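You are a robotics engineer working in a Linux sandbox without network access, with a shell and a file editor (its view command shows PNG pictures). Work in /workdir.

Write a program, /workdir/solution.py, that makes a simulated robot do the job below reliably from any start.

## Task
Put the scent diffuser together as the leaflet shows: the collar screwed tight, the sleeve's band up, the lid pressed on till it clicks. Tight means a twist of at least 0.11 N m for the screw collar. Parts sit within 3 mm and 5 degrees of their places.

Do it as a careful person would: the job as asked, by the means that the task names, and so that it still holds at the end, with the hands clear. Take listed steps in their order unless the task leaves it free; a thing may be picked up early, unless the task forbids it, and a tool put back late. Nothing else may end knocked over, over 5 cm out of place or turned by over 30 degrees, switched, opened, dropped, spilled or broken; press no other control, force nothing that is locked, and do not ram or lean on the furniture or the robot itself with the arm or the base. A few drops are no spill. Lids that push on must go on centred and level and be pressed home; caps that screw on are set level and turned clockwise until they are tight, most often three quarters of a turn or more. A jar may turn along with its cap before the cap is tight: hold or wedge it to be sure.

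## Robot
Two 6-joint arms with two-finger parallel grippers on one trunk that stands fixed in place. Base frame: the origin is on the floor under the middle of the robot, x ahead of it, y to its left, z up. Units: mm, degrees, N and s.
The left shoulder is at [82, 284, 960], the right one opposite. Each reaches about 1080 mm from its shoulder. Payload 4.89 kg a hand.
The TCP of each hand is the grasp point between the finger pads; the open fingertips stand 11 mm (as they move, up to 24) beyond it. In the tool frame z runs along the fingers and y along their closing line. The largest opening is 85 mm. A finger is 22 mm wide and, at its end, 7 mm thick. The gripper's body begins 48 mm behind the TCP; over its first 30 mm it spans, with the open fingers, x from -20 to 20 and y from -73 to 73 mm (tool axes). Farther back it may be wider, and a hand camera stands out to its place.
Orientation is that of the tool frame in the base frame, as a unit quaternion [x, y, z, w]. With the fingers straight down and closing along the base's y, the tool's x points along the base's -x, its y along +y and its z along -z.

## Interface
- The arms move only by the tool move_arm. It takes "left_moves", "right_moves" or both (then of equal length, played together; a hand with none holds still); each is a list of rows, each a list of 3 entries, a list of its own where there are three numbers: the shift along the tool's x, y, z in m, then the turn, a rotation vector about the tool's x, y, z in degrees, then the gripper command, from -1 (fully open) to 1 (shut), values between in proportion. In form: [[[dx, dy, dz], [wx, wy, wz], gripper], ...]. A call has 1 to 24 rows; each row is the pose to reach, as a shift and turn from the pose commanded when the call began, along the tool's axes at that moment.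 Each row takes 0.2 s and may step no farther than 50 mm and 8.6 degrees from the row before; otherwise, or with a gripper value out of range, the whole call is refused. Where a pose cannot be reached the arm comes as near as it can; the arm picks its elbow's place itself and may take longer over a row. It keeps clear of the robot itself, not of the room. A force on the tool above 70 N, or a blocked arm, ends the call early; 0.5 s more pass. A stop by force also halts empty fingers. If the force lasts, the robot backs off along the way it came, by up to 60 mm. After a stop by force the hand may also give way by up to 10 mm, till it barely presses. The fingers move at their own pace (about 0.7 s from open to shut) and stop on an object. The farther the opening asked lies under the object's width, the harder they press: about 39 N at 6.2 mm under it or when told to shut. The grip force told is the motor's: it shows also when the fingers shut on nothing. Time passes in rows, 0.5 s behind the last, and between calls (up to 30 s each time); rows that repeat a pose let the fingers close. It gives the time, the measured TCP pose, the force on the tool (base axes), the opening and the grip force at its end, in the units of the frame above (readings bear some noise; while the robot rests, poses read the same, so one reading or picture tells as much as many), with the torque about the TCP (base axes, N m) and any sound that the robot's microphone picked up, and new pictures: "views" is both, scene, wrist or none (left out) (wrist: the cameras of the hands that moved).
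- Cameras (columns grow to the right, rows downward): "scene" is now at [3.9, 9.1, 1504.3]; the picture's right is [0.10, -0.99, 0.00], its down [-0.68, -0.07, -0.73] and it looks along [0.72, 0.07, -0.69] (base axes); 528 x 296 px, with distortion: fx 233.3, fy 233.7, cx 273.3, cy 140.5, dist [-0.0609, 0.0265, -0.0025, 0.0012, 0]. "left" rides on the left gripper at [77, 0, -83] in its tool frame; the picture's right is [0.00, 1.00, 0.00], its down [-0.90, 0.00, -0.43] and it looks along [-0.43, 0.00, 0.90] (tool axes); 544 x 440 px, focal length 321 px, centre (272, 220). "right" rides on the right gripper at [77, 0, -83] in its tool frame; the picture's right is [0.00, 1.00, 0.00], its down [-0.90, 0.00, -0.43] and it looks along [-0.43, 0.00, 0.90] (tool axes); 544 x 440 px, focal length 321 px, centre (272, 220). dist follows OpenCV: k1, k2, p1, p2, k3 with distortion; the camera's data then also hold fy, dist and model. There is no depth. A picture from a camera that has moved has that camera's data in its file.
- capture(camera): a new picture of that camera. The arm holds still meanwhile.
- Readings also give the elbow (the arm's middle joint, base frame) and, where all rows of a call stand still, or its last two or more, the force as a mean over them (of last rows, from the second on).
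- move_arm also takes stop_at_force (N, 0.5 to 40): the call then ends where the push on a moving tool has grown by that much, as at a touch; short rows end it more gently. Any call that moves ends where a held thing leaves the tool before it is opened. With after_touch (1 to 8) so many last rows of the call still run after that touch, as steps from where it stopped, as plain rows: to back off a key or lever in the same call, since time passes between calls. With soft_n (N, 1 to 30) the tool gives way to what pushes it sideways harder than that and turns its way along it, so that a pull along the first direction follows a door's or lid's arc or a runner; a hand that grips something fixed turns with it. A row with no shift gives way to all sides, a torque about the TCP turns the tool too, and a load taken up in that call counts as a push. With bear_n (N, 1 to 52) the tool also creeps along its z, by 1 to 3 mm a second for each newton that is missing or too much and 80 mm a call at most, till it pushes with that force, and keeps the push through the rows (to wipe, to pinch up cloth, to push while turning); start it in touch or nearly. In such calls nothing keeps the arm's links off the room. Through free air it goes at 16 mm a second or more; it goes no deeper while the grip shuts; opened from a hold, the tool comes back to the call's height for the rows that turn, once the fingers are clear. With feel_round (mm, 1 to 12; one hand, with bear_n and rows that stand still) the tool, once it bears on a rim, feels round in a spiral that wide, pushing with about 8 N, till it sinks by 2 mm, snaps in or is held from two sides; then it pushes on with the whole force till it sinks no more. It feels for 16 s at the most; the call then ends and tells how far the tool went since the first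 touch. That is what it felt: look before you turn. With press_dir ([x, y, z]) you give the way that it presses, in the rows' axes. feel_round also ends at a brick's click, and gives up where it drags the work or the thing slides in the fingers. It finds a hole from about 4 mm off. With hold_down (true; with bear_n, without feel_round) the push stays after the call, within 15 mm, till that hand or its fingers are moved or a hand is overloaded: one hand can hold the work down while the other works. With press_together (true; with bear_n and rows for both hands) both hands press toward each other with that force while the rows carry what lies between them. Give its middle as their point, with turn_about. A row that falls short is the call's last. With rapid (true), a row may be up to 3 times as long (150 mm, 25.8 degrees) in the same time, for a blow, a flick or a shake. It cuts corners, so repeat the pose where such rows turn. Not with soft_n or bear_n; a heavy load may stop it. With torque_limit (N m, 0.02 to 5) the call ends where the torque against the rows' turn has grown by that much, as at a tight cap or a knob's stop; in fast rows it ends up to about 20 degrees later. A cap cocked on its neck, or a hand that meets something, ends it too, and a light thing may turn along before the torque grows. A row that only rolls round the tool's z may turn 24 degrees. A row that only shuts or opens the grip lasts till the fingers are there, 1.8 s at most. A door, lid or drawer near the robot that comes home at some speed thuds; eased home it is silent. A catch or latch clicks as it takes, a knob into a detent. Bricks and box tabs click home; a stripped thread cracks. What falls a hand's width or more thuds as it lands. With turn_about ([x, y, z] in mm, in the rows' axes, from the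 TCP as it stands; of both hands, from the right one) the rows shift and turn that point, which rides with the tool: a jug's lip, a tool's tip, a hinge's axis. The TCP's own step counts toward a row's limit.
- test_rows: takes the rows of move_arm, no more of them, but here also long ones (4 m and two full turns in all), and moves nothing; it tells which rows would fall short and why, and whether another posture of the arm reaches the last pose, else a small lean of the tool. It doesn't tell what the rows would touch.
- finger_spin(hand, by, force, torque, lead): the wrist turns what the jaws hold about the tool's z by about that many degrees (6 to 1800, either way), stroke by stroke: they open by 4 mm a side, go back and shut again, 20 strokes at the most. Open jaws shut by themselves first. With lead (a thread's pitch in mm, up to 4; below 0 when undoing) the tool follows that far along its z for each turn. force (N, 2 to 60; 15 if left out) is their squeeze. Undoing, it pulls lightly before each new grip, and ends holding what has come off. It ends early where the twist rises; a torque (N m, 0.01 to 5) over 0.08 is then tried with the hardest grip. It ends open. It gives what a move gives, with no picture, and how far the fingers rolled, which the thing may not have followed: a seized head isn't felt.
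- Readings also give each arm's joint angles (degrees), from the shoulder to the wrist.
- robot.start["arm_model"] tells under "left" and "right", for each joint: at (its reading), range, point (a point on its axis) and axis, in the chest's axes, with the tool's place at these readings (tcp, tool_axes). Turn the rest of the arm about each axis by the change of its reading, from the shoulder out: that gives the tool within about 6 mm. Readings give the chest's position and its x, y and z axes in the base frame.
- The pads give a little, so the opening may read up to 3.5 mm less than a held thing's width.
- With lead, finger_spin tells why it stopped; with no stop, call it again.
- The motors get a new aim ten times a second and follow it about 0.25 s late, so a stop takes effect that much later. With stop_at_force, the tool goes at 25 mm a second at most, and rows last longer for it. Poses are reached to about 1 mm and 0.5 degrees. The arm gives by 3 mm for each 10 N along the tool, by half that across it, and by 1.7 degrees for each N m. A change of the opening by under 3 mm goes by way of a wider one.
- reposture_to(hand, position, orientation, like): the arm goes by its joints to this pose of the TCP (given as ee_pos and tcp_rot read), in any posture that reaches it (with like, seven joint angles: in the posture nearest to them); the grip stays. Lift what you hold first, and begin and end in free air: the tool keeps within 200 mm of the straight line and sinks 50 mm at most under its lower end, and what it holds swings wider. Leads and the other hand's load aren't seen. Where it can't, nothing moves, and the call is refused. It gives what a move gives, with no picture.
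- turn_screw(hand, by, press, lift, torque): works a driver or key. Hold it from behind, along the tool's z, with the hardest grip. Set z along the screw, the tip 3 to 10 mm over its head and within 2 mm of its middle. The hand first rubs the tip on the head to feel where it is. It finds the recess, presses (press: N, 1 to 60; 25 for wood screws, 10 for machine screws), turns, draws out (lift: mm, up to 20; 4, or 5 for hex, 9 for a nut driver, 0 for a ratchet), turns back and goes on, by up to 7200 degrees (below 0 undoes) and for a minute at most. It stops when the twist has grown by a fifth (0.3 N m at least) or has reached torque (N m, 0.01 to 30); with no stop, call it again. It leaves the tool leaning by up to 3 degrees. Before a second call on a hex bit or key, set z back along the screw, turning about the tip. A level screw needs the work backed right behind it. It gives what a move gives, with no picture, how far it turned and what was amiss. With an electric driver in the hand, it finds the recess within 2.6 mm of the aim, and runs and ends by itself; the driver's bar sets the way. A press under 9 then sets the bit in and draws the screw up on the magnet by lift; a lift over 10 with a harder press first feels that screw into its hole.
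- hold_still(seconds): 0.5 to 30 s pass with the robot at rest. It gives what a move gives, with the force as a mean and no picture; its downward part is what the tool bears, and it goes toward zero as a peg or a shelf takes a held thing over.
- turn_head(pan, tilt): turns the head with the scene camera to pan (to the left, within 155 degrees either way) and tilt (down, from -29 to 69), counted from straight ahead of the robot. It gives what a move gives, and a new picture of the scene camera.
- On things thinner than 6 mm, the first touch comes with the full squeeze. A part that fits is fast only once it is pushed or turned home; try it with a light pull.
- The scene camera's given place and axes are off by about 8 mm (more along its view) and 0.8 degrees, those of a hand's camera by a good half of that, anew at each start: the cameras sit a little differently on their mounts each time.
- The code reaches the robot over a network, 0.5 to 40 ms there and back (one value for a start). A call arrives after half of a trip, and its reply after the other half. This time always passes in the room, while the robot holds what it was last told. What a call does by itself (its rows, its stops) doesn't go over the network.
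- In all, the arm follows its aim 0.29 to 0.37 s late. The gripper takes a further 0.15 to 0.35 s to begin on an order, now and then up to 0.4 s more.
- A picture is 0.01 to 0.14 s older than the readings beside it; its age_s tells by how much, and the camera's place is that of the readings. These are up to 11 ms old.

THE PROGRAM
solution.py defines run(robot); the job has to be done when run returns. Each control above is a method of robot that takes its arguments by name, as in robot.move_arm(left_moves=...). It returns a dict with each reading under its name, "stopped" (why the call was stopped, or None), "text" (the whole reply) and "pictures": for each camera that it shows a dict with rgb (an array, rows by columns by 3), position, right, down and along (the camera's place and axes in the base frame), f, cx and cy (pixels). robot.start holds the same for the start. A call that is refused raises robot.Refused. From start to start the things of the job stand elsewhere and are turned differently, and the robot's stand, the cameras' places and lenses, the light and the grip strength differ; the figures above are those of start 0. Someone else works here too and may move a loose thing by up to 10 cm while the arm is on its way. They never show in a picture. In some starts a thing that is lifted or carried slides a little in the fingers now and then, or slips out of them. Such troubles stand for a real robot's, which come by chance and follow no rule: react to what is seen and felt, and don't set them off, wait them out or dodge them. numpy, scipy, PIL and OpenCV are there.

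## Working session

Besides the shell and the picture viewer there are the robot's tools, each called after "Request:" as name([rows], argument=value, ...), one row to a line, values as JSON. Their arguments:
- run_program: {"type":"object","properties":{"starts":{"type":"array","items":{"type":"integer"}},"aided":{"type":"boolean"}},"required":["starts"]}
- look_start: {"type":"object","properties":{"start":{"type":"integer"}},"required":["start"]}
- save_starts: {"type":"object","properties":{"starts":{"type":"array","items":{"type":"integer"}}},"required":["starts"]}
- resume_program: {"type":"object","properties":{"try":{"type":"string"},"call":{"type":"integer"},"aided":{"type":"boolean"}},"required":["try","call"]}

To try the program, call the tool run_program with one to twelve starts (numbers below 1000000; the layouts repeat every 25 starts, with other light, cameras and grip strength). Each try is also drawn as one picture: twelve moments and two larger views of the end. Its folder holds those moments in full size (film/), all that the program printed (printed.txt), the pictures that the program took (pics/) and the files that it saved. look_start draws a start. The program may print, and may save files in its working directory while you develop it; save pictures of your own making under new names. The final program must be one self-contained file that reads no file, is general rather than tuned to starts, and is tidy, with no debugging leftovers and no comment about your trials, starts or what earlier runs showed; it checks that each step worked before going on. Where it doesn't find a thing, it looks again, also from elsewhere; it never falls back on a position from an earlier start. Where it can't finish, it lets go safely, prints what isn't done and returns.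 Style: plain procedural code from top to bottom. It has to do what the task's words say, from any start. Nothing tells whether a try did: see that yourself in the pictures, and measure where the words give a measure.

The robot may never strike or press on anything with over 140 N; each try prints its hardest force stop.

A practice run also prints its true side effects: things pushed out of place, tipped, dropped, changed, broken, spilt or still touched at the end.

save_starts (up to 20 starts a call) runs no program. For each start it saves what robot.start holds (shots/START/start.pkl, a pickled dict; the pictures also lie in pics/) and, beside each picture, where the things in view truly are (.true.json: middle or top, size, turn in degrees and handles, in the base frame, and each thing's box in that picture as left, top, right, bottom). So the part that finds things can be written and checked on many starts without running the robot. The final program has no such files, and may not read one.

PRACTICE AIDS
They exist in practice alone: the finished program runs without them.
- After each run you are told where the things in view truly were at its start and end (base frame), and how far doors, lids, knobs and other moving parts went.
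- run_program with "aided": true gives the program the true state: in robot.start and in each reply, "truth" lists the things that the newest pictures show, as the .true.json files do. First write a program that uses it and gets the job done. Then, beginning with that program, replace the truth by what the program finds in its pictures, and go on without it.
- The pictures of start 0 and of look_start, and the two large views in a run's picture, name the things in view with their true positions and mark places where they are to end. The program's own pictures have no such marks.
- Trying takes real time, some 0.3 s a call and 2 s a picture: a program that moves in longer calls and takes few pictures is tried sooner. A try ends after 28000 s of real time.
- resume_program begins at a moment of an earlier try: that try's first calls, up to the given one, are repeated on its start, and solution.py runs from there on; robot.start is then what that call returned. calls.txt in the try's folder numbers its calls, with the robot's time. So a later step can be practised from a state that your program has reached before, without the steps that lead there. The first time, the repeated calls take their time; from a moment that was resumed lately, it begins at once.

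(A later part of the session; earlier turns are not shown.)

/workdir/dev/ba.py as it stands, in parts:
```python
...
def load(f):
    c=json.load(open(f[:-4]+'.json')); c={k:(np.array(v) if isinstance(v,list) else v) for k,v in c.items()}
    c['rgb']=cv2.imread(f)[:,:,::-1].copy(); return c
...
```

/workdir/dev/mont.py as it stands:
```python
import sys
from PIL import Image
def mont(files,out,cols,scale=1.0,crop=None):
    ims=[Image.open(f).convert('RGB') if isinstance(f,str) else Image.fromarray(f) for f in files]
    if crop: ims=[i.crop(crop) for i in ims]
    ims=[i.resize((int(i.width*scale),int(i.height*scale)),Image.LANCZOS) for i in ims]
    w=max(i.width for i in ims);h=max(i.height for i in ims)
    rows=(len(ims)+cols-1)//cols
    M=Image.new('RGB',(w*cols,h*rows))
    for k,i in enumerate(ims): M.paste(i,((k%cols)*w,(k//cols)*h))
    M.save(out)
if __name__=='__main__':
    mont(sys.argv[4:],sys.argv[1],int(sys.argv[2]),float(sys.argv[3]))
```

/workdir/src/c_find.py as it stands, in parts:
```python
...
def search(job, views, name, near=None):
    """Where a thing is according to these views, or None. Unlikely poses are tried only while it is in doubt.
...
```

Request:
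run_program(starts=[200,201,202,203,204,205,206,207,208,209,210,211], aided=false)

```text
start 200: the program ran to its end; ended at 592 s after 283 calls; force stops 0; side effects: none; picture: runs/039_start200/film.png
truly, at the start (base frame, mm): diffuser base middle [885.0, 2.0, 759.0], turned 48.0 degrees; square flask middle [773.0, 101.0, 773.0], turned 160.0 degrees; diffuser sleeve middle [826.0, -103.0, 787.0], turned -132.0 degrees; screw collar middle [770.0, 181.0, 747.0], turned 95.0 degrees; diffuser lid middle [710.0, -5.0, 754.0], turned -131.0 degrees; face cloth middle [655.0, -389.0, 853.0], its own corners [[657.0, -210.0, 853.0], [482.0, -379.0, 854.0], [651.0, -557.0, 853.0], [826.0, -389.0, 854.0]], 100% lying open; drying block middle [896.0, 148.0, 765.0], turned -107.0 degrees; folded teal t-shirt middle [1010.0, 266.0, 771.0], turned -134.0 degrees; folded teal t-shirt middle [1011.0, 269.0, 750.0], turned -136.0 degrees
truly, at the end (base frame, mm): diffuser base middle [885.0, 2.0, 759.0], turned 48.0 degrees; diffuser sleeve middle [885.0, 3.0, 817.0], turned -132.0 degrees; diffuser lid middle [885.0, 3.0, 873.0], turned -84.0 degrees; face cloth middle [655.0, -389.0, 853.0], its own corners [[657.0, -210.0, 853.0], [482.0, -379.0, 854.0], [651.0, -557.0, 853.0], [826.0, -389.0, 854.0]], 100% lying open
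The diffuser is put together.

start 201: the program ran to its end; ended at 577 s after 255 calls; force stops 0; side effects: none; picture: runs/039_start201/film.png
truly, at the start (base frame, mm): diffuser base middle [860.0, -49.0, 759.0], turned -97.0 degrees; square flask middle [728.0, -91.0, 773.0], turned 68.0 degrees; mist nozzle middle [859.0, 62.0, 782.0], turned 178.0 degrees; diffuser sleeve middle [934.0, -185.0, 787.0], turned 81.0 degrees; screw collar middle [704.0, 19.0, 747.0], turned -133.0 degrees; diffuser lid middle [784.0, -155.0, 754.0], turned -90.0 degrees; folded teal t-shirt middle [776.0, 252.0, 771.0], turned -89.0 degrees; folded teal t-shirt middle [774.0, 255.0, 750.0], turned -91.0 degrees; drying block middle [859.0, 62.0, 765.0], turned -92.0 degrees
truly, at the end (base frame, mm): diffuser base middle [860.0, -49.0, 759.0], turned -96.0 degrees; square flask middle [860.0, -49.0, 783.0], turned 82.0 degrees; mist nozzle middle [860.0, -49.0, 808.0], turned 168.0 degrees; diffuser sleeve middle [859.0, -49.0, 817.0], turned 90.0 degrees; screw collar middle [860.0, -49.0, 814.0], turned -167.0 degrees; diffuser lid middle [859.0, -49.0, 873.0], turned -13.0 degrees
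The diffuser is put together.

start 202: the program ran to its end; ended at 579 s after 289 calls; force stops 0; side effects: none; picture: runs/039_start202/film.png
truly, at the start (base frame, mm): diffuser base middle [784.0, -31.0, 759.0], turned -48.0 degrees; square flask middle [692.0, -83.0, 773.0], turned 138.0 degrees; diffuser sleeve middle [805.0, -156.0, 787.0], turned 44.0 degrees; screw collar middle [617.0, 30.0, 747.0], turned 49.0 degrees; diffuser lid middle [686.0, 68.0, 754.0], turned -57.0 degrees; face cloth middle [619.0, -424.0, 853.0], its own corners [[622.0, -246.0, 853.0], [447.0, -414.0, 854.0], [616.0, -593.0, 853.0], [790.0, -424.0, 854.0]], 100% lying open; small spray bottle middle [803.0, -563.0, 962.0], turned -135.0 degrees; leaflet middle [1046.0, -183.0, 873.0], turned -135.0 degrees; drying block middle [930.0, -39.0, 765.0], turned -157.0 degrees
truly, at the end (base frame, mm): diffuser base middle [784.0, -31.0, 759.0], turned -48.0 degrees; square flask middle [784.0, -30.0, 783.0], turned 131.0 degrees; diffuser sleeve middle [784.0, -31.0, 817.0], turned 57.0 degrees; screw collar middle [784.0, -30.0, 814.0], turned 24.0 degrees; diffuser lid middle [784.0, -31.0, 873.0], turned -73.0 degrees; face cloth middle [619.0, -424.0, 853.0], its own corners [[622.0, -246.0, 853.0], [447.0, -414.0, 854.0], [616.0, -593.0, 853.0], [790.0, -424.0, 854.0]], 100% lying open; small spray bottle middle [803.0, -563.0, 962.0], turned -135.0 degrees
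The diffuser is put together.

start 203: the program ran to its end; ended at 534 s after 253 calls; force stops 0; side effects: none; picture: runs/039_start203/film.png
truly, at the start (base frame, mm): diffuser base middle [873.0, 122.0, 759.0], turned -54.0 degrees; square flask middle [840.0, -77.0, 773.0], turned 158.0 degrees; mist nozzle middle [939.0, 12.0, 782.0], turned 159.0 degrees; diffuser sleeve middle [776.0, 20.0, 787.0], turned -7.0 degrees; screw collar middle [753.0, 193.0, 747.0], turned -138.0 degrees; diffuser lid middle [915.0, -108.0, 754.0], turned -117.0 degrees; face cloth middle [655.0, -389.0, 853.0], its own corners [[657.0, -210.0, 853.0], [482.0, -379.0, 854.0], [651.0, -557.0, 853.0], [826.0, -389.0, 854.0]], 100% lying open
truly, at the end (base frame, mm): diffuser base middle [873.0, 122.0, 759.0], turned -54.0 degrees; diffuser sleeve middle [873.0, 122.0, 817.0], turned 3.0 degrees; diffuser lid middle [873.0, 122.0, 873.0], turned -106.0 degrees; face cloth middle [655.0, -389.0, 853.0], its own corners [[657.0, -210.0, 853.0], [482.0, -379.0, 854.0], [651.0, -557.0, 853.0], [826.0, -389.0, 854.0]], 100% lying open; small spray bottle trigger middle [860.0, -506.0, 1030.0], turned to -0.0 degrees (shut 0.0, open 20.0)
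truly, parts that move: small spray bottle trigger turns from 0 (shut) to 20 (open) degrees: -0 at the start, -0 to -0 on the way, -0 at the end
The diffuser is put together.

start 204: the program ran to its end; ended at 551 s after 248 calls; force stops 0; side effects: none; picture: runs/039_start204/film.png
truly, at the start (base frame, mm): diffuser base middle [737.0, -71.0, 759.0], turned -81.0 degrees; square flask middle [712.0, 66.0, 773.0], turned 110.0 degrees; mist nozzle middle [974.0, 64.0, 782.0], turned -153.0 degrees; diffuser sleeve middle [866.0, -71.0, 787.0], turned -173.0 degrees; screw collar middle [788.0, 75.0, 747.0], turned -129.0 degrees; diffuser lid middle [864.0, 83.0, 754.0], turned -158.0 degrees; folded teal t-shirt middle [776.0, 252.0, 771.0], turned -89.0 degrees; folded teal t-shirt middle [774.0, 255.0, 750.0], turned -91.0 degrees; drying block middle [974.0, 64.0, 765.0], turned -63.0 degrees
truly, at the end (base frame, mm): diffuser base middle [737.0, -71.0, 759.0], turned -81.0 degrees; diffuser sleeve middle [737.0, -71.0, 817.0], turned -178.0 degrees; diffuser lid middle [737.0, -71.0, 873.0], turned -172.0 degrees
The diffuser is put together.

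start 205: the program ran to its end; ended at 560 s after 262 calls; force stops 0; side effects: none; picture: runs/039_start205/film.png
truly, at the start (base frame, mm): diffuser base middle [835.0, -115.0, 759.0], turned -123.0 degrees; square flask middle [719.0, -183.0, 773.0], turned -94.0 degrees; mist nozzle middle [912.0, -38.0, 782.0], turned 119.0 degrees; diffuser sleeve middle [718.0, 57.0, 787.0], turned 134.0 degrees; screw collar middle [654.0, 24.0, 747.0], turned -7.0 degrees; diffuser lid middle [780.0, -15.0, 754.0], turned -44.0 degrees; face cloth middle [619.0, -495.0, 853.0], its own corners [[622.0, -316.0, 853.0], [447.0, -485.0, 854.0], [616.0, -664.0, 853.0], [790.0, -495.0, 854.0]], 100% lying open; small spray bottle middle [803.0, -634.0, 962.0], turned -135.0 degrees; folded teal t-shirt middle [974.0, 160.0, 771.0], turned -134.0 degrees; folded teal t-shirt middle [975.0, 163.0, 750.0], turned -136.0 degrees; drying block middle [912.0, -38.0, 765.0], turned -151.0 degrees
truly, at the end (base frame, mm): diffuser base middle [835.0, -115.0, 759.0], turned -123.0 degrees; square flask middle [835.0, -115.0, 783.0], turned -124.0 degrees; mist nozzle middle [835.0, -115.0, 808.0], turned 114.0 degrees; diffuser sleeve middle [835.0, -115.0, 817.0], turned 146.0 degrees; screw collar middle [835.0, -115.0, 814.0], turned -99.0 degrees; diffuser lid middle [835.0, -115.0, 873.0], turned -8.0 degrees; face cloth middle [619.0, -495.0, 853.0], its own corners [[622.0, -316.0, 853.0], [447.0, -485.0, 854.0], [616.0, -664.0, 853.0], [790.0, -495.0, 854.0]], 100% lying open
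The diffuser is put together.

start 206: the program ran to its end; ended at 657 s after 315 calls; force stops 0; side effects: none; picture: runs/039_start206/film.png
truly, at the start (base frame, mm): diffuser base middle [858.0, 110.0, 759.0], turned 20.0 degrees; square flask middle [728.0, 186.0, 773.0], turned -85.0 degrees; mist nozzle middle [975.0, 29.0, 782.0], turned 169.0 degrees; diffuser sleeve middle [877.0, -72.0, 787.0], turned -149.0 degrees; screw collar middle [738.0, -57.0, 747.0], turned 51.0 degrees; diffuser lid middle [660.0, 49.0, 754.0], turned -63.0 degrees; face cloth middle [655.0, -389.0, 853.0], its own corners [[657.0, -210.0, 853.0], [482.0, -379.0, 854.0], [651.0, -557.0, 853.0], [826.0, -389.0, 854.0]], 100% lying open; small spray bottle trigger middle [860.0, -506.0, 1030.0], turned to -0.0 degrees (shut 0.0, open 20.0); small spray bottle middle [839.0, -528.0, 962.0], turned -135.0 degrees
truly, at the end (base frame, mm): diffuser base middle [858.0, 110.0, 759.0], turned 20.0 degrees; diffuser sleeve middle [857.0, 111.0, 817.0], turned -142.0 degrees; diffuser lid middle [857.0, 111.0, 873.0], turned 27.0 degrees; face cloth middle [655.0, -389.0, 853.0], its own corners [[657.0, -210.0, 853.0], [482.0, -379.0, 854.0], [651.0, -557.0, 853.0], [826.0, -389.0, 854.0]], 100% lying open; small spray bottle trigger middle [860.0, -506.0, 1030.0], turned to -0.0 degrees (shut 0.0, open 20.0)
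truly, parts that move: small spray bottle trigger turns from 0 (shut) to 20 (open) degrees: -0 at the start, -0 to -0 on the way, -0 at the end
Setback: the lid is no longer between the fingers
The diffuser is put together.

start 207: the program ran to its end; ended at 597 s after 269 calls; force stops 0; side effects: none; picture: runs/039_start207/film.png
truly, at the start (base frame, mm): diffuser base middle [863.0, -70.0, 759.0], turned -46.0 degrees; square flask middle [611.0, 13.0, 773.0], turned -109.0 degrees; mist nozzle middle [900.0, 74.0, 782.0], turned 109.0 degrees; diffuser sleeve middle [734.0, -139.0, 787.0], turned -105.0 degrees; screw collar middle [807.0, 135.0, 747.0], turned 2.0 degrees; diffuser lid middle [770.0, 57.0, 754.0], turned 12.0 degrees; face cloth middle [619.0, -424.0, 853.0], its own corners [[622.0, -246.0, 853.0], [447.0, -414.0, 854.0], [616.0, -593.0, 853.0], [790.0, -424.0, 854.0]], 100% lying open
truly, at the end (base frame, mm): diffuser base middle [863.0, -70.0, 759.0], turned -46.0 degrees; square flask middle [863.0, -70.0, 783.0], turned -138.0 degrees; mist nozzle middle [863.0, -70.0, 808.0], turned 103.0 degrees; diffuser sleeve middle [863.0, -70.0, 817.0], turned -127.0 degrees; diffuser lid middle [863.0, -70.0, 873.0], turned -3.0 degrees; face cloth middle [619.0, -424.0, 853.0], its own corners [[622.0, -246.0, 853.0], [447.0, -414.0, 854.0], [616.0, -593.0, 853.0], [790.0, -424.0, 854.0]], 100% lying open; small spray bottle trigger middle [825.0, -541.0, 1030.0], turned to -0.0 degrees (shut 0.0, open 20.0); small spray bottle middle [803.0, -563.0, 962.0], turned -135.0 degrees
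truly, parts that move: small spray bottle trigger turns from 0 (shut) to 20 (open) degrees: -0 at the start, -0 to -0 on the way, -0 at the end
The diffuser is put together.

start 208: the program ran to its end; ended at 631 s after 294 calls; force stops 0; side effects: none; picture: runs/039_start208/film.png
truly, at the start (base frame, mm): diffuser base middle [713.0, -109.0, 759.0], turned 60.0 degrees; square flask middle [826.0, 72.0, 773.0], turned 5.0 degrees; mist nozzle middle [922.0, -36.0, 782.0], turned 171.0 degrees; diffuser sleeve middle [785.0, -212.0, 787.0], turned -93.0 degrees; screw collar middle [569.0, -32.0, 747.0], turned 107.0 degrees; diffuser lid middle [614.0, 32.0, 754.0], turned 47.0 degrees; face cloth middle [584.0, -459.0, 853.0], its own corners [[586.0, -281.0, 853.0], [411.0, -450.0, 854.0], [580.0, -628.0, 853.0], [755.0, -460.0, 854.0]], 100% lying open; small spray bottle middle [768.0, -598.0, 962.0], turned -135.0 degrees; folded teal t-shirt middle [939.0, 195.0, 771.0], turned -134.0 degrees; folded teal t-shirt middle [940.0, 199.0, 750.0], turned -136.0 degrees
truly, at the end (base frame, mm): diffuser base middle [713.0, -108.0, 759.0], turned 60.0 degrees; square flask middle [713.0, -108.0, 783.0], turned -30.0 degrees; diffuser sleeve middle [713.0, -108.0, 817.0], turned -81.0 degrees; screw collar middle [713.0, -108.0, 814.0], turned 79.0 degrees; diffuser lid middle [713.0, -108.0, 873.0], turned -37.0 degrees; face cloth middle [584.0, -459.0, 853.0], its own corners [[586.0, -281.0, 853.0], [411.0, -450.0, 854.0], [580.0, -628.0, 853.0], [755.0, -460.0, 854.0]], 100% lying open; small spray bottle trigger middle [790.0, -577.0, 1030.0], turned to -0.0 degrees (shut 0.0, open 20.0); small spray bottle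 middle [768.0, -598.0, 962.0], turned -135.0 degrees
truly, parts that move: small spray bottle trigger turns from 0 (shut) to 20 (open) degrees: -0 at the start, -0 to -0 on the way, -0 at the end
Setback: the lid is no longer between the fingers
The diffuser is put together.

start 209: the program ran to its end; ended at 552 s after 251 calls; force stops 0; side effects: none; picture: runs/039_start209/film.png
truly, at the start (base frame, mm): diffuser base middle [793.0, 70.0, 759.0], turned -53.0 degrees; square flask middle [808.0, -190.0, 773.0], turned -101.0 degrees; diffuser sleeve middle [672.0, -27.0, 787.0], turned 61.0 degrees; screw collar middle [847.0, -265.0, 747.0], turned -27.0 degrees; diffuser lid middle [824.0, -70.0, 754.0], turned -155.0 degrees; face cloth middle [619.0, -495.0, 853.0], its own corners [[622.0, -316.0, 853.0], [447.0, -485.0, 854.0], [616.0, -664.0, 853.0], [790.0, -495.0, 854.0]], 100% lying open; small spray bottle middle [803.0, -634.0, 962.0], turned -135.0 degrees; drying block middle [903.0, -129.0, 765.0], turned -151.0 degrees
truly, at the end (base frame, mm): diffuser base middle [793.0, 70.0, 759.0], turned -52.0 degrees; diffuser sleeve middle [793.0, 70.0, 817.0], turned 70.0 degrees; diffuser lid middle [793.0, 70.0, 873.0], turned -148.0 degrees; face cloth middle [619.0, -495.0, 853.0], its own corners [[622.0, -316.0, 853.0], [447.0, -485.0, 854.0], [616.0, -664.0, 853.0], [790.0, -495.0, 854.0]], 100% lying open; small spray bottle trigger middle [825.0, -612.0, 1030.0], turned to -0.0 degrees (shut 0.0, open 20.0)
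truly, parts that move: small spray bottle trigger turns from 0 (shut) to 20 (open) degrees: -0 at the start, -0 to -0 on the way, -0 at the end
The diffuser is put together.

start 210: the program ran to its end; ended at 578 s after 273 calls; force stops 0; side effects: none; picture: runs/039_start210/film.png
truly, at the start (base frame, mm): diffuser base middle [772.0, -124.0, 759.0], turned -134.0 degrees; square flask middle [564.0, -76.0, 773.0], turned 80.0 degrees; mist nozzle middle [817.0, 1.0, 782.0], turned 138.0 degrees; diffuser sleeve middle [662.0, -167.0, 787.0], turned -64.0 degrees; screw collar middle [706.0, 66.0, 747.0], turned 66.0 degrees; diffuser lid middle [701.0, -37.0, 754.0], turned 141.0 degrees; face cloth middle [584.0, -530.0, 853.0], its own corners [[586.0, -352.0, 853.0], [411.0, -520.0, 854.0], [580.0, -699.0, 853.0], [755.0, -530.0, 854.0]], 100% lying open; drying block middle [817.0, 1.0, 765.0], turned -132.0 degrees; folded teal t-shirt middle [939.0, 125.0, 771.0], turned -134.0 degrees; folded teal t-shirt middle [940.0, 128.0, 750.0], turned -136.0 degrees
truly, at the end (base frame, mm): diffuser base middle [772.0, -123.0, 759.0], turned -134.0 degrees; square flask middle [772.0, -123.0, 783.0], turned 44.0 degrees; mist nozzle middle [773.0, -123.0, 808.0], turned 145.0 degrees; diffuser sleeve middle [772.0, -123.0, 817.0], turned -63.0 degrees; screw collar middle [772.0, -123.0, 814.0], turned -49.0 degrees; diffuser lid middle [772.0, -123.0, 873.0], turned 173.0 degrees; face cloth middle [584.0, -530.0, 853.0], its own corners [[586.0, -352.0, 853.0], [411.0, -520.0, 854.0], [580.0, -699.0, 853.0], [755.0, -530.0, 854.0]], 100% lying open
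The diffuser is put together.

start 211: the program ran to its end; ended at 674 s after 321 calls; force stops 0; side effects: none; picture: runs/039_start211/film.png
truly, at the start (base frame, mm): diffuser base middle [760.0, -48.0, 759.0], turned 115.0 degrees; square flask middle [837.0, 84.0, 773.0], turned -153.0 degrees; mist nozzle middle [914.0, -58.0, 782.0], turned 140.0 degrees; diffuser sleeve middle [796.0, -182.0, 787.0], turned 145.0 degrees; screw collar middle [631.0, 54.0, 747.0], turned 73.0 degrees; diffuser lid middle [738.0, 136.0, 754.0], turned -4.0 degrees; face cloth middle [584.0, -459.0, 853.0], its own corners [[586.0, -281.0, 853.0], [411.0, -450.0, 854.0], [580.0, -628.0, 853.0], [755.0, -460.0, 854.0]], 100% lying open; folded teal t-shirt middle [939.0, 195.0, 771.0], turned -134.0 degrees
truly, at the end (base frame, mm): diffuser base middle [760.0, -48.0, 759.0], turned 115.0 degrees; square flask middle [760.0, -47.0, 783.0], turned -155.0 degrees; mist nozzle middle [760.0, -47.0, 808.0], turned 137.0 degrees; diffuser sleeve middle [760.0, -47.0, 817.0], turned 153.0 degrees; diffuser lid middle [760.0, -47.0, 873.0], turned -81.0 degrees; face cloth middle [584.0, -459.0, 853.0], its own corners [[586.0, -281.0, 853.0], [411.0, -450.0, 854.0], [580.0, -628.0, 853.0], [755.0, -460.0, 854.0]], 100% lying open; small spray bottle middle [768.0, -598.0, 962.0], turned -135.0 degrees
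Setback: the fingers did not close on the collar as they should
The diffuser is put together.
```

```bash
cd /workdir && ls runs/039_start200 && head -c 1500 runs/039_start200/calls.txt && echo ... && for s in $(seq 200 211); do echo "== $s"; grep -i -E 'torque|snap|pop|crack|thud|click' runs/039_start$s/calls.txt | cut -c1-220 | tail -6; done
```

```text
calls.txt
film
film.png
pics
printed.txt
solution.py
1 3.1 s move_arm
2 6.4 s move_arm
3 7.3 s move_arm
4 10.1 s move_arm
5 10.9 s move_arm
6 13.7 s move_arm
7 14.6 s move_arm
8 17.3 s move_arm
9 18.4 s move_arm
10 19.3 s move_arm
11 22.0 s move_arm
12 22.9 s move_arm
13 29.3 s move_arm
14 33.0 s move_arm
15 33.9 s move_arm
16 36.6 s move_arm
17 37.5 s move_arm
18 40.3 s move_arm
19 41.2 s move_arm
20 43.9 s move_arm
21 45.0 s move_arm
22 45.9 s move_arm
23 48.6 s move_arm
24 49.7 s move_arm
25 50.6 s move_arm
26 80.4 s move_arm
27 81.5 s move_arm
28 82.4 s move_arm
29 85.5 s move_arm
30 86.4 s move_arm
31 89.5 s move_arm
32 90.4 s move_arm
33 93.6 s move_arm
34 94.5 s move_arm
35 100.4 s move_arm
36 104.9 s move_arm
37 105.8 s move_arm
38 109.0 s move_arm
39 109.8 s move_arm
40 113.0 s move_arm
41 113.8 s move_arm
42 117.0 s move_arm
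43 117.9 s move_arm
44 122.2 s move_arm
45 123.1 s move_arm
46 126.7 s move_arm
47 127.5 s move_arm
48 130.3 s move_arm
49 131.2 s move_arm
50 134.9 s move_arm
51 135.8 s move_arm
52 138.6 s move_arm
53 139.5 s move_arm
54 143.6 s move_arm
55 145.1 s move_arm
56 146.2 s move_arm
57 147.3 s move_arm
58 148.4 s move_arm
59 149.4 s move_arm
60 151.1 s move_arm
61 153.4 s move_arm
62 156.6 s move_arm
63 157.4 s move_arm
64 158.7 s move_arm
65 159.8 s move_arm
66 160.9 s move_arm
67 162.0 s move_arm
68 164.5 s move_arm
69 165.4 s move_arm
70 166.6 s move_arm
71 171.8 s move_arm
72 173.3 s move_arm
73 175.6 s move_arm
74 177.7 s move_arm
75 178.6 s move_arm
76 182.1 s move_arm
77 183.0 s move_arm
78 186...
== 200
== 201
== 202
== 203
== 204
== 205
== 206
== 207
== 208
== 209
== 210
== 211
```

View /workdir/runs/039_start206/film.png

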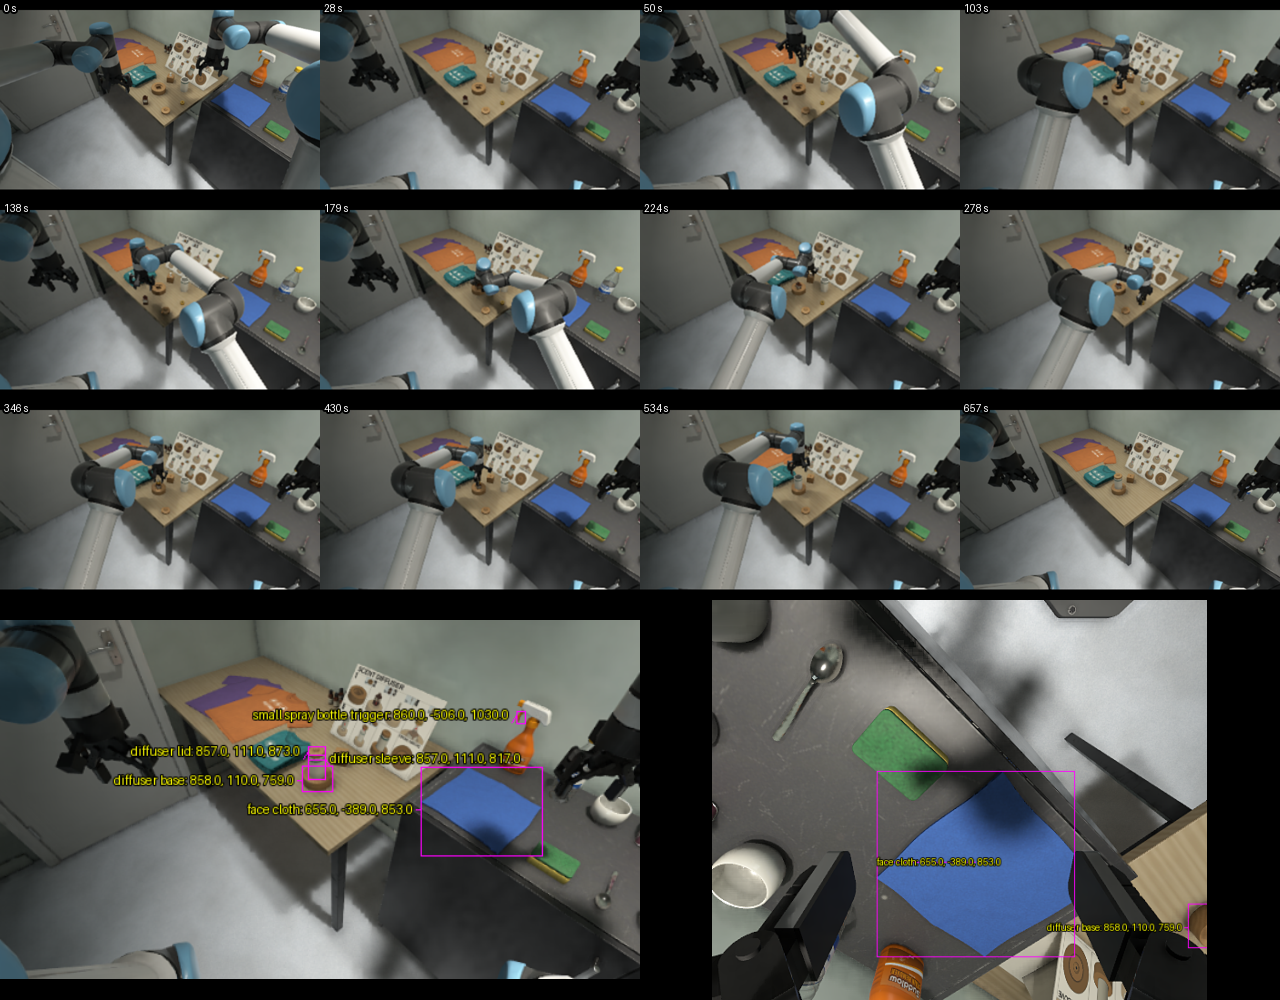

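```bash
cd /workdir && ls runs/039_start200/pics | head -8; ls runs/039_start200/pics | wc -l; ls runs/039_start200/pics | tail -8; cat runs/039_start200/pics/$(ls runs/039_start200/pics | grep json | tail -1); cat runs/039_start206/printed.txt; sed -n 1,40p dev/common.py
```

```text
000_left.json
000_left.png
000_right.json
000_right.png
000_scene.json
000_scene.png
004_left.json
004_left.png
124
305_left.json
305_left.png
310_left.json
310_left.png
321_left.json
321_left.png
323_left.json
323_left.png
{"position": [765.4, -43.0, 992.0], "right": [-0.3582, 0.9336, -0.0066], "down": [0.7608, 0.2959, 0.5775], "along": [0.5412, 0.2019, -0.8163], "f": 320.7, "cx": 272.0, "cy": 220.0, "age_s": 0.043}Setback: the lid is no longer between the fingers
The diffuser is put together.
import sys,pickle,glob,time;sys.path.insert(0,'/workdir/dev')
for f in sorted(glob.glob('/workdir/src/[a-y]_*.py')): exec(compile(open(f).read(),f,'exec'))
from mont import mont
from PIL import Image
np.set_printoptions(precision=2,suppress=True,linewidth=170)
TN={'diffuser base':'base','square flask':'flask','mist nozzle':'nozzle','drying block':'block','screw collar':'collar','diffuser sleeve':'sleeve','diffuser lid':'lid'}
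def truth_of(r,T=None):
    T={} if T is None else T
    for t in r.get('truth',[]):
        if t['name'] in TN: T[TN[t['name']]]=pose_of([*t['centre'][:2],t['foot_top_z'][0]],turn('z',t['yaw']))
    return T
def survey(S):
    st,vs=pickle.load(open(f'/workdir/runs/011_start{S}/views.pkl','rb'));T=truth_of(st);V=[]
    for h,r,c in vs: truth_of(c,T);V.append(make_view({**r,'pictures':c['pictures']},h))
    job=SimpleNamespace(mount={h:np.eye(4) for h in SIDE},mount_weight={})
    return job,V,T
def vec(P): return np.r_[P[:3,3],Rotation.from_matrix(P[:3,:3]).as_rotvec(degrees=True)]
def overlay(job,view,things,name=None,Z=4,half=50,mask=False):
    im=(255*(view.rgb/255)**.65).astype(np.uint8)
    if mask: im=(im*(.6+.4*clear_of_fingers(job,view)[...,None])).astype(np.uint8)
    im=Image.fromarray(im)
    if name: o=(project(job,view,middle_of(name,things[name]))-half).astype(int);im=im.crop((*o,*(o+2*half)))
    else: o=np.zeros(2)
    im=np.array(im.resize((int(im.width*Z),int(im.height*Z)),Image.BICUBIC))
    for n in ([name] if name else things):
        P,N=visible_edges(job,view,n,things[n])
        for u in project(job,view,P):
            q=((u-o+.5)*Z-.5).round().astype(int)
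            if 0<=q[0]<im.shape[1]-1 and 0<=q[1]<im.shape[0]-1: im[q[1]:q[1]+1+(Z>2),q[0]:q[0]+1+(Z>2)]=(0,255,0)
    return im[::-1,::-1].copy()
CAM=pose_of([77,0,-83],turn('yz',25.45,0).T@np.array([[0,-1,0],[1,0,0],[0,0,1.]]))
def fileview(f,gap=85):
    import json
    c=json.load(open(f[:-4]+'.json'));c['rgb']=np.array(Image.open(f).convert('RGB'));h='left' if 'left' in f else 'right'
    T=pose_of(c['position'],np.array([c['right'],c['down'],c['along']]).T)@np.linalg.inv(CAM)
    return make_view({'pictures':{h:c},h+'_ee_pos':T[:3,3],h+'_tcp_rot':Rotation.from_matrix(T[:3,:3]).as_quat(),h+'_finger_gap':gap},h)
import json,os
def load_run(run):
    run=glob.glob(f'/workdir/runs/{run}*')[0];calls,room=pickle.load(open(run+'/calls.pkl','rb'));room=regrid(calls,room);idx={}
    for f in glob.glob(run+'/pics/*.json'):
```

```bash
cd /workdir && cat > dev/check_final.py <<'E'
import sys,glob,json,re,numpy as np
from PIL import Image,ImageDraw
run=sys.argv[1]; bases=eval(sys.argv[2]); tiles=[]
def crop(f,p,half):
    c=json.load(open(f[:-4]+'.json'));d=np.array(p)-c['position'];z=d@c['along']
    u,v=c['cx']+c['f']*(d@c['right'])/z,c['cy']+c['f']*(d@c['down'])/z;h=half*c['f']/z
    im=Image.open(f).convert('RGB').crop((int(u-h),int(v-h),int(u+h),int(v+h))).resize((210,210),Image.BICUBIC).rotate(180)
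    return im.point(lambda x:int(255*(x/255)**.7))
for s,b in bases.items():
    fs=sorted(f for f in glob.glob(f'runs/{run}_start{s}/pics/*.png') if 'scene' not in f)
    n=[int(re.search(r'(\d+)_(left|right)',f).group(1)) for f in fs]
    k=int(np.argmax(np.diff(n)))+1
    a,e=crop(fs[k],[*b,800],60),crop(fs[-1],[*b,820],85)
    t=Image.new('RGB',(420,210));t.paste(a,(0,0));t.paste(e,(210,0));ImageDraw.Draw(t).text((3,3),f'{s} call {n[k]}',fill='yellow');tiles.append(t)
M=Image.new('RGB',(420*3,210*((len(tiles)+2)//3)))
for i,t in enumerate(tiles):M.paste(t,(420*(i%3),210*(i//3)))
M.save(f'pics/check_{run}.png')
E
python3 dev/check_final.py 039 "{200:(885,2),201:(860,-49),202:(784,-31),203:(873,122),204:(737,-71),205:(835,-115),206:(858,110),207:(863,-70),208:(713,-108),209:(793,70),210:(772,-123),211:(760,-48)}"
```

```text
(no output)
```

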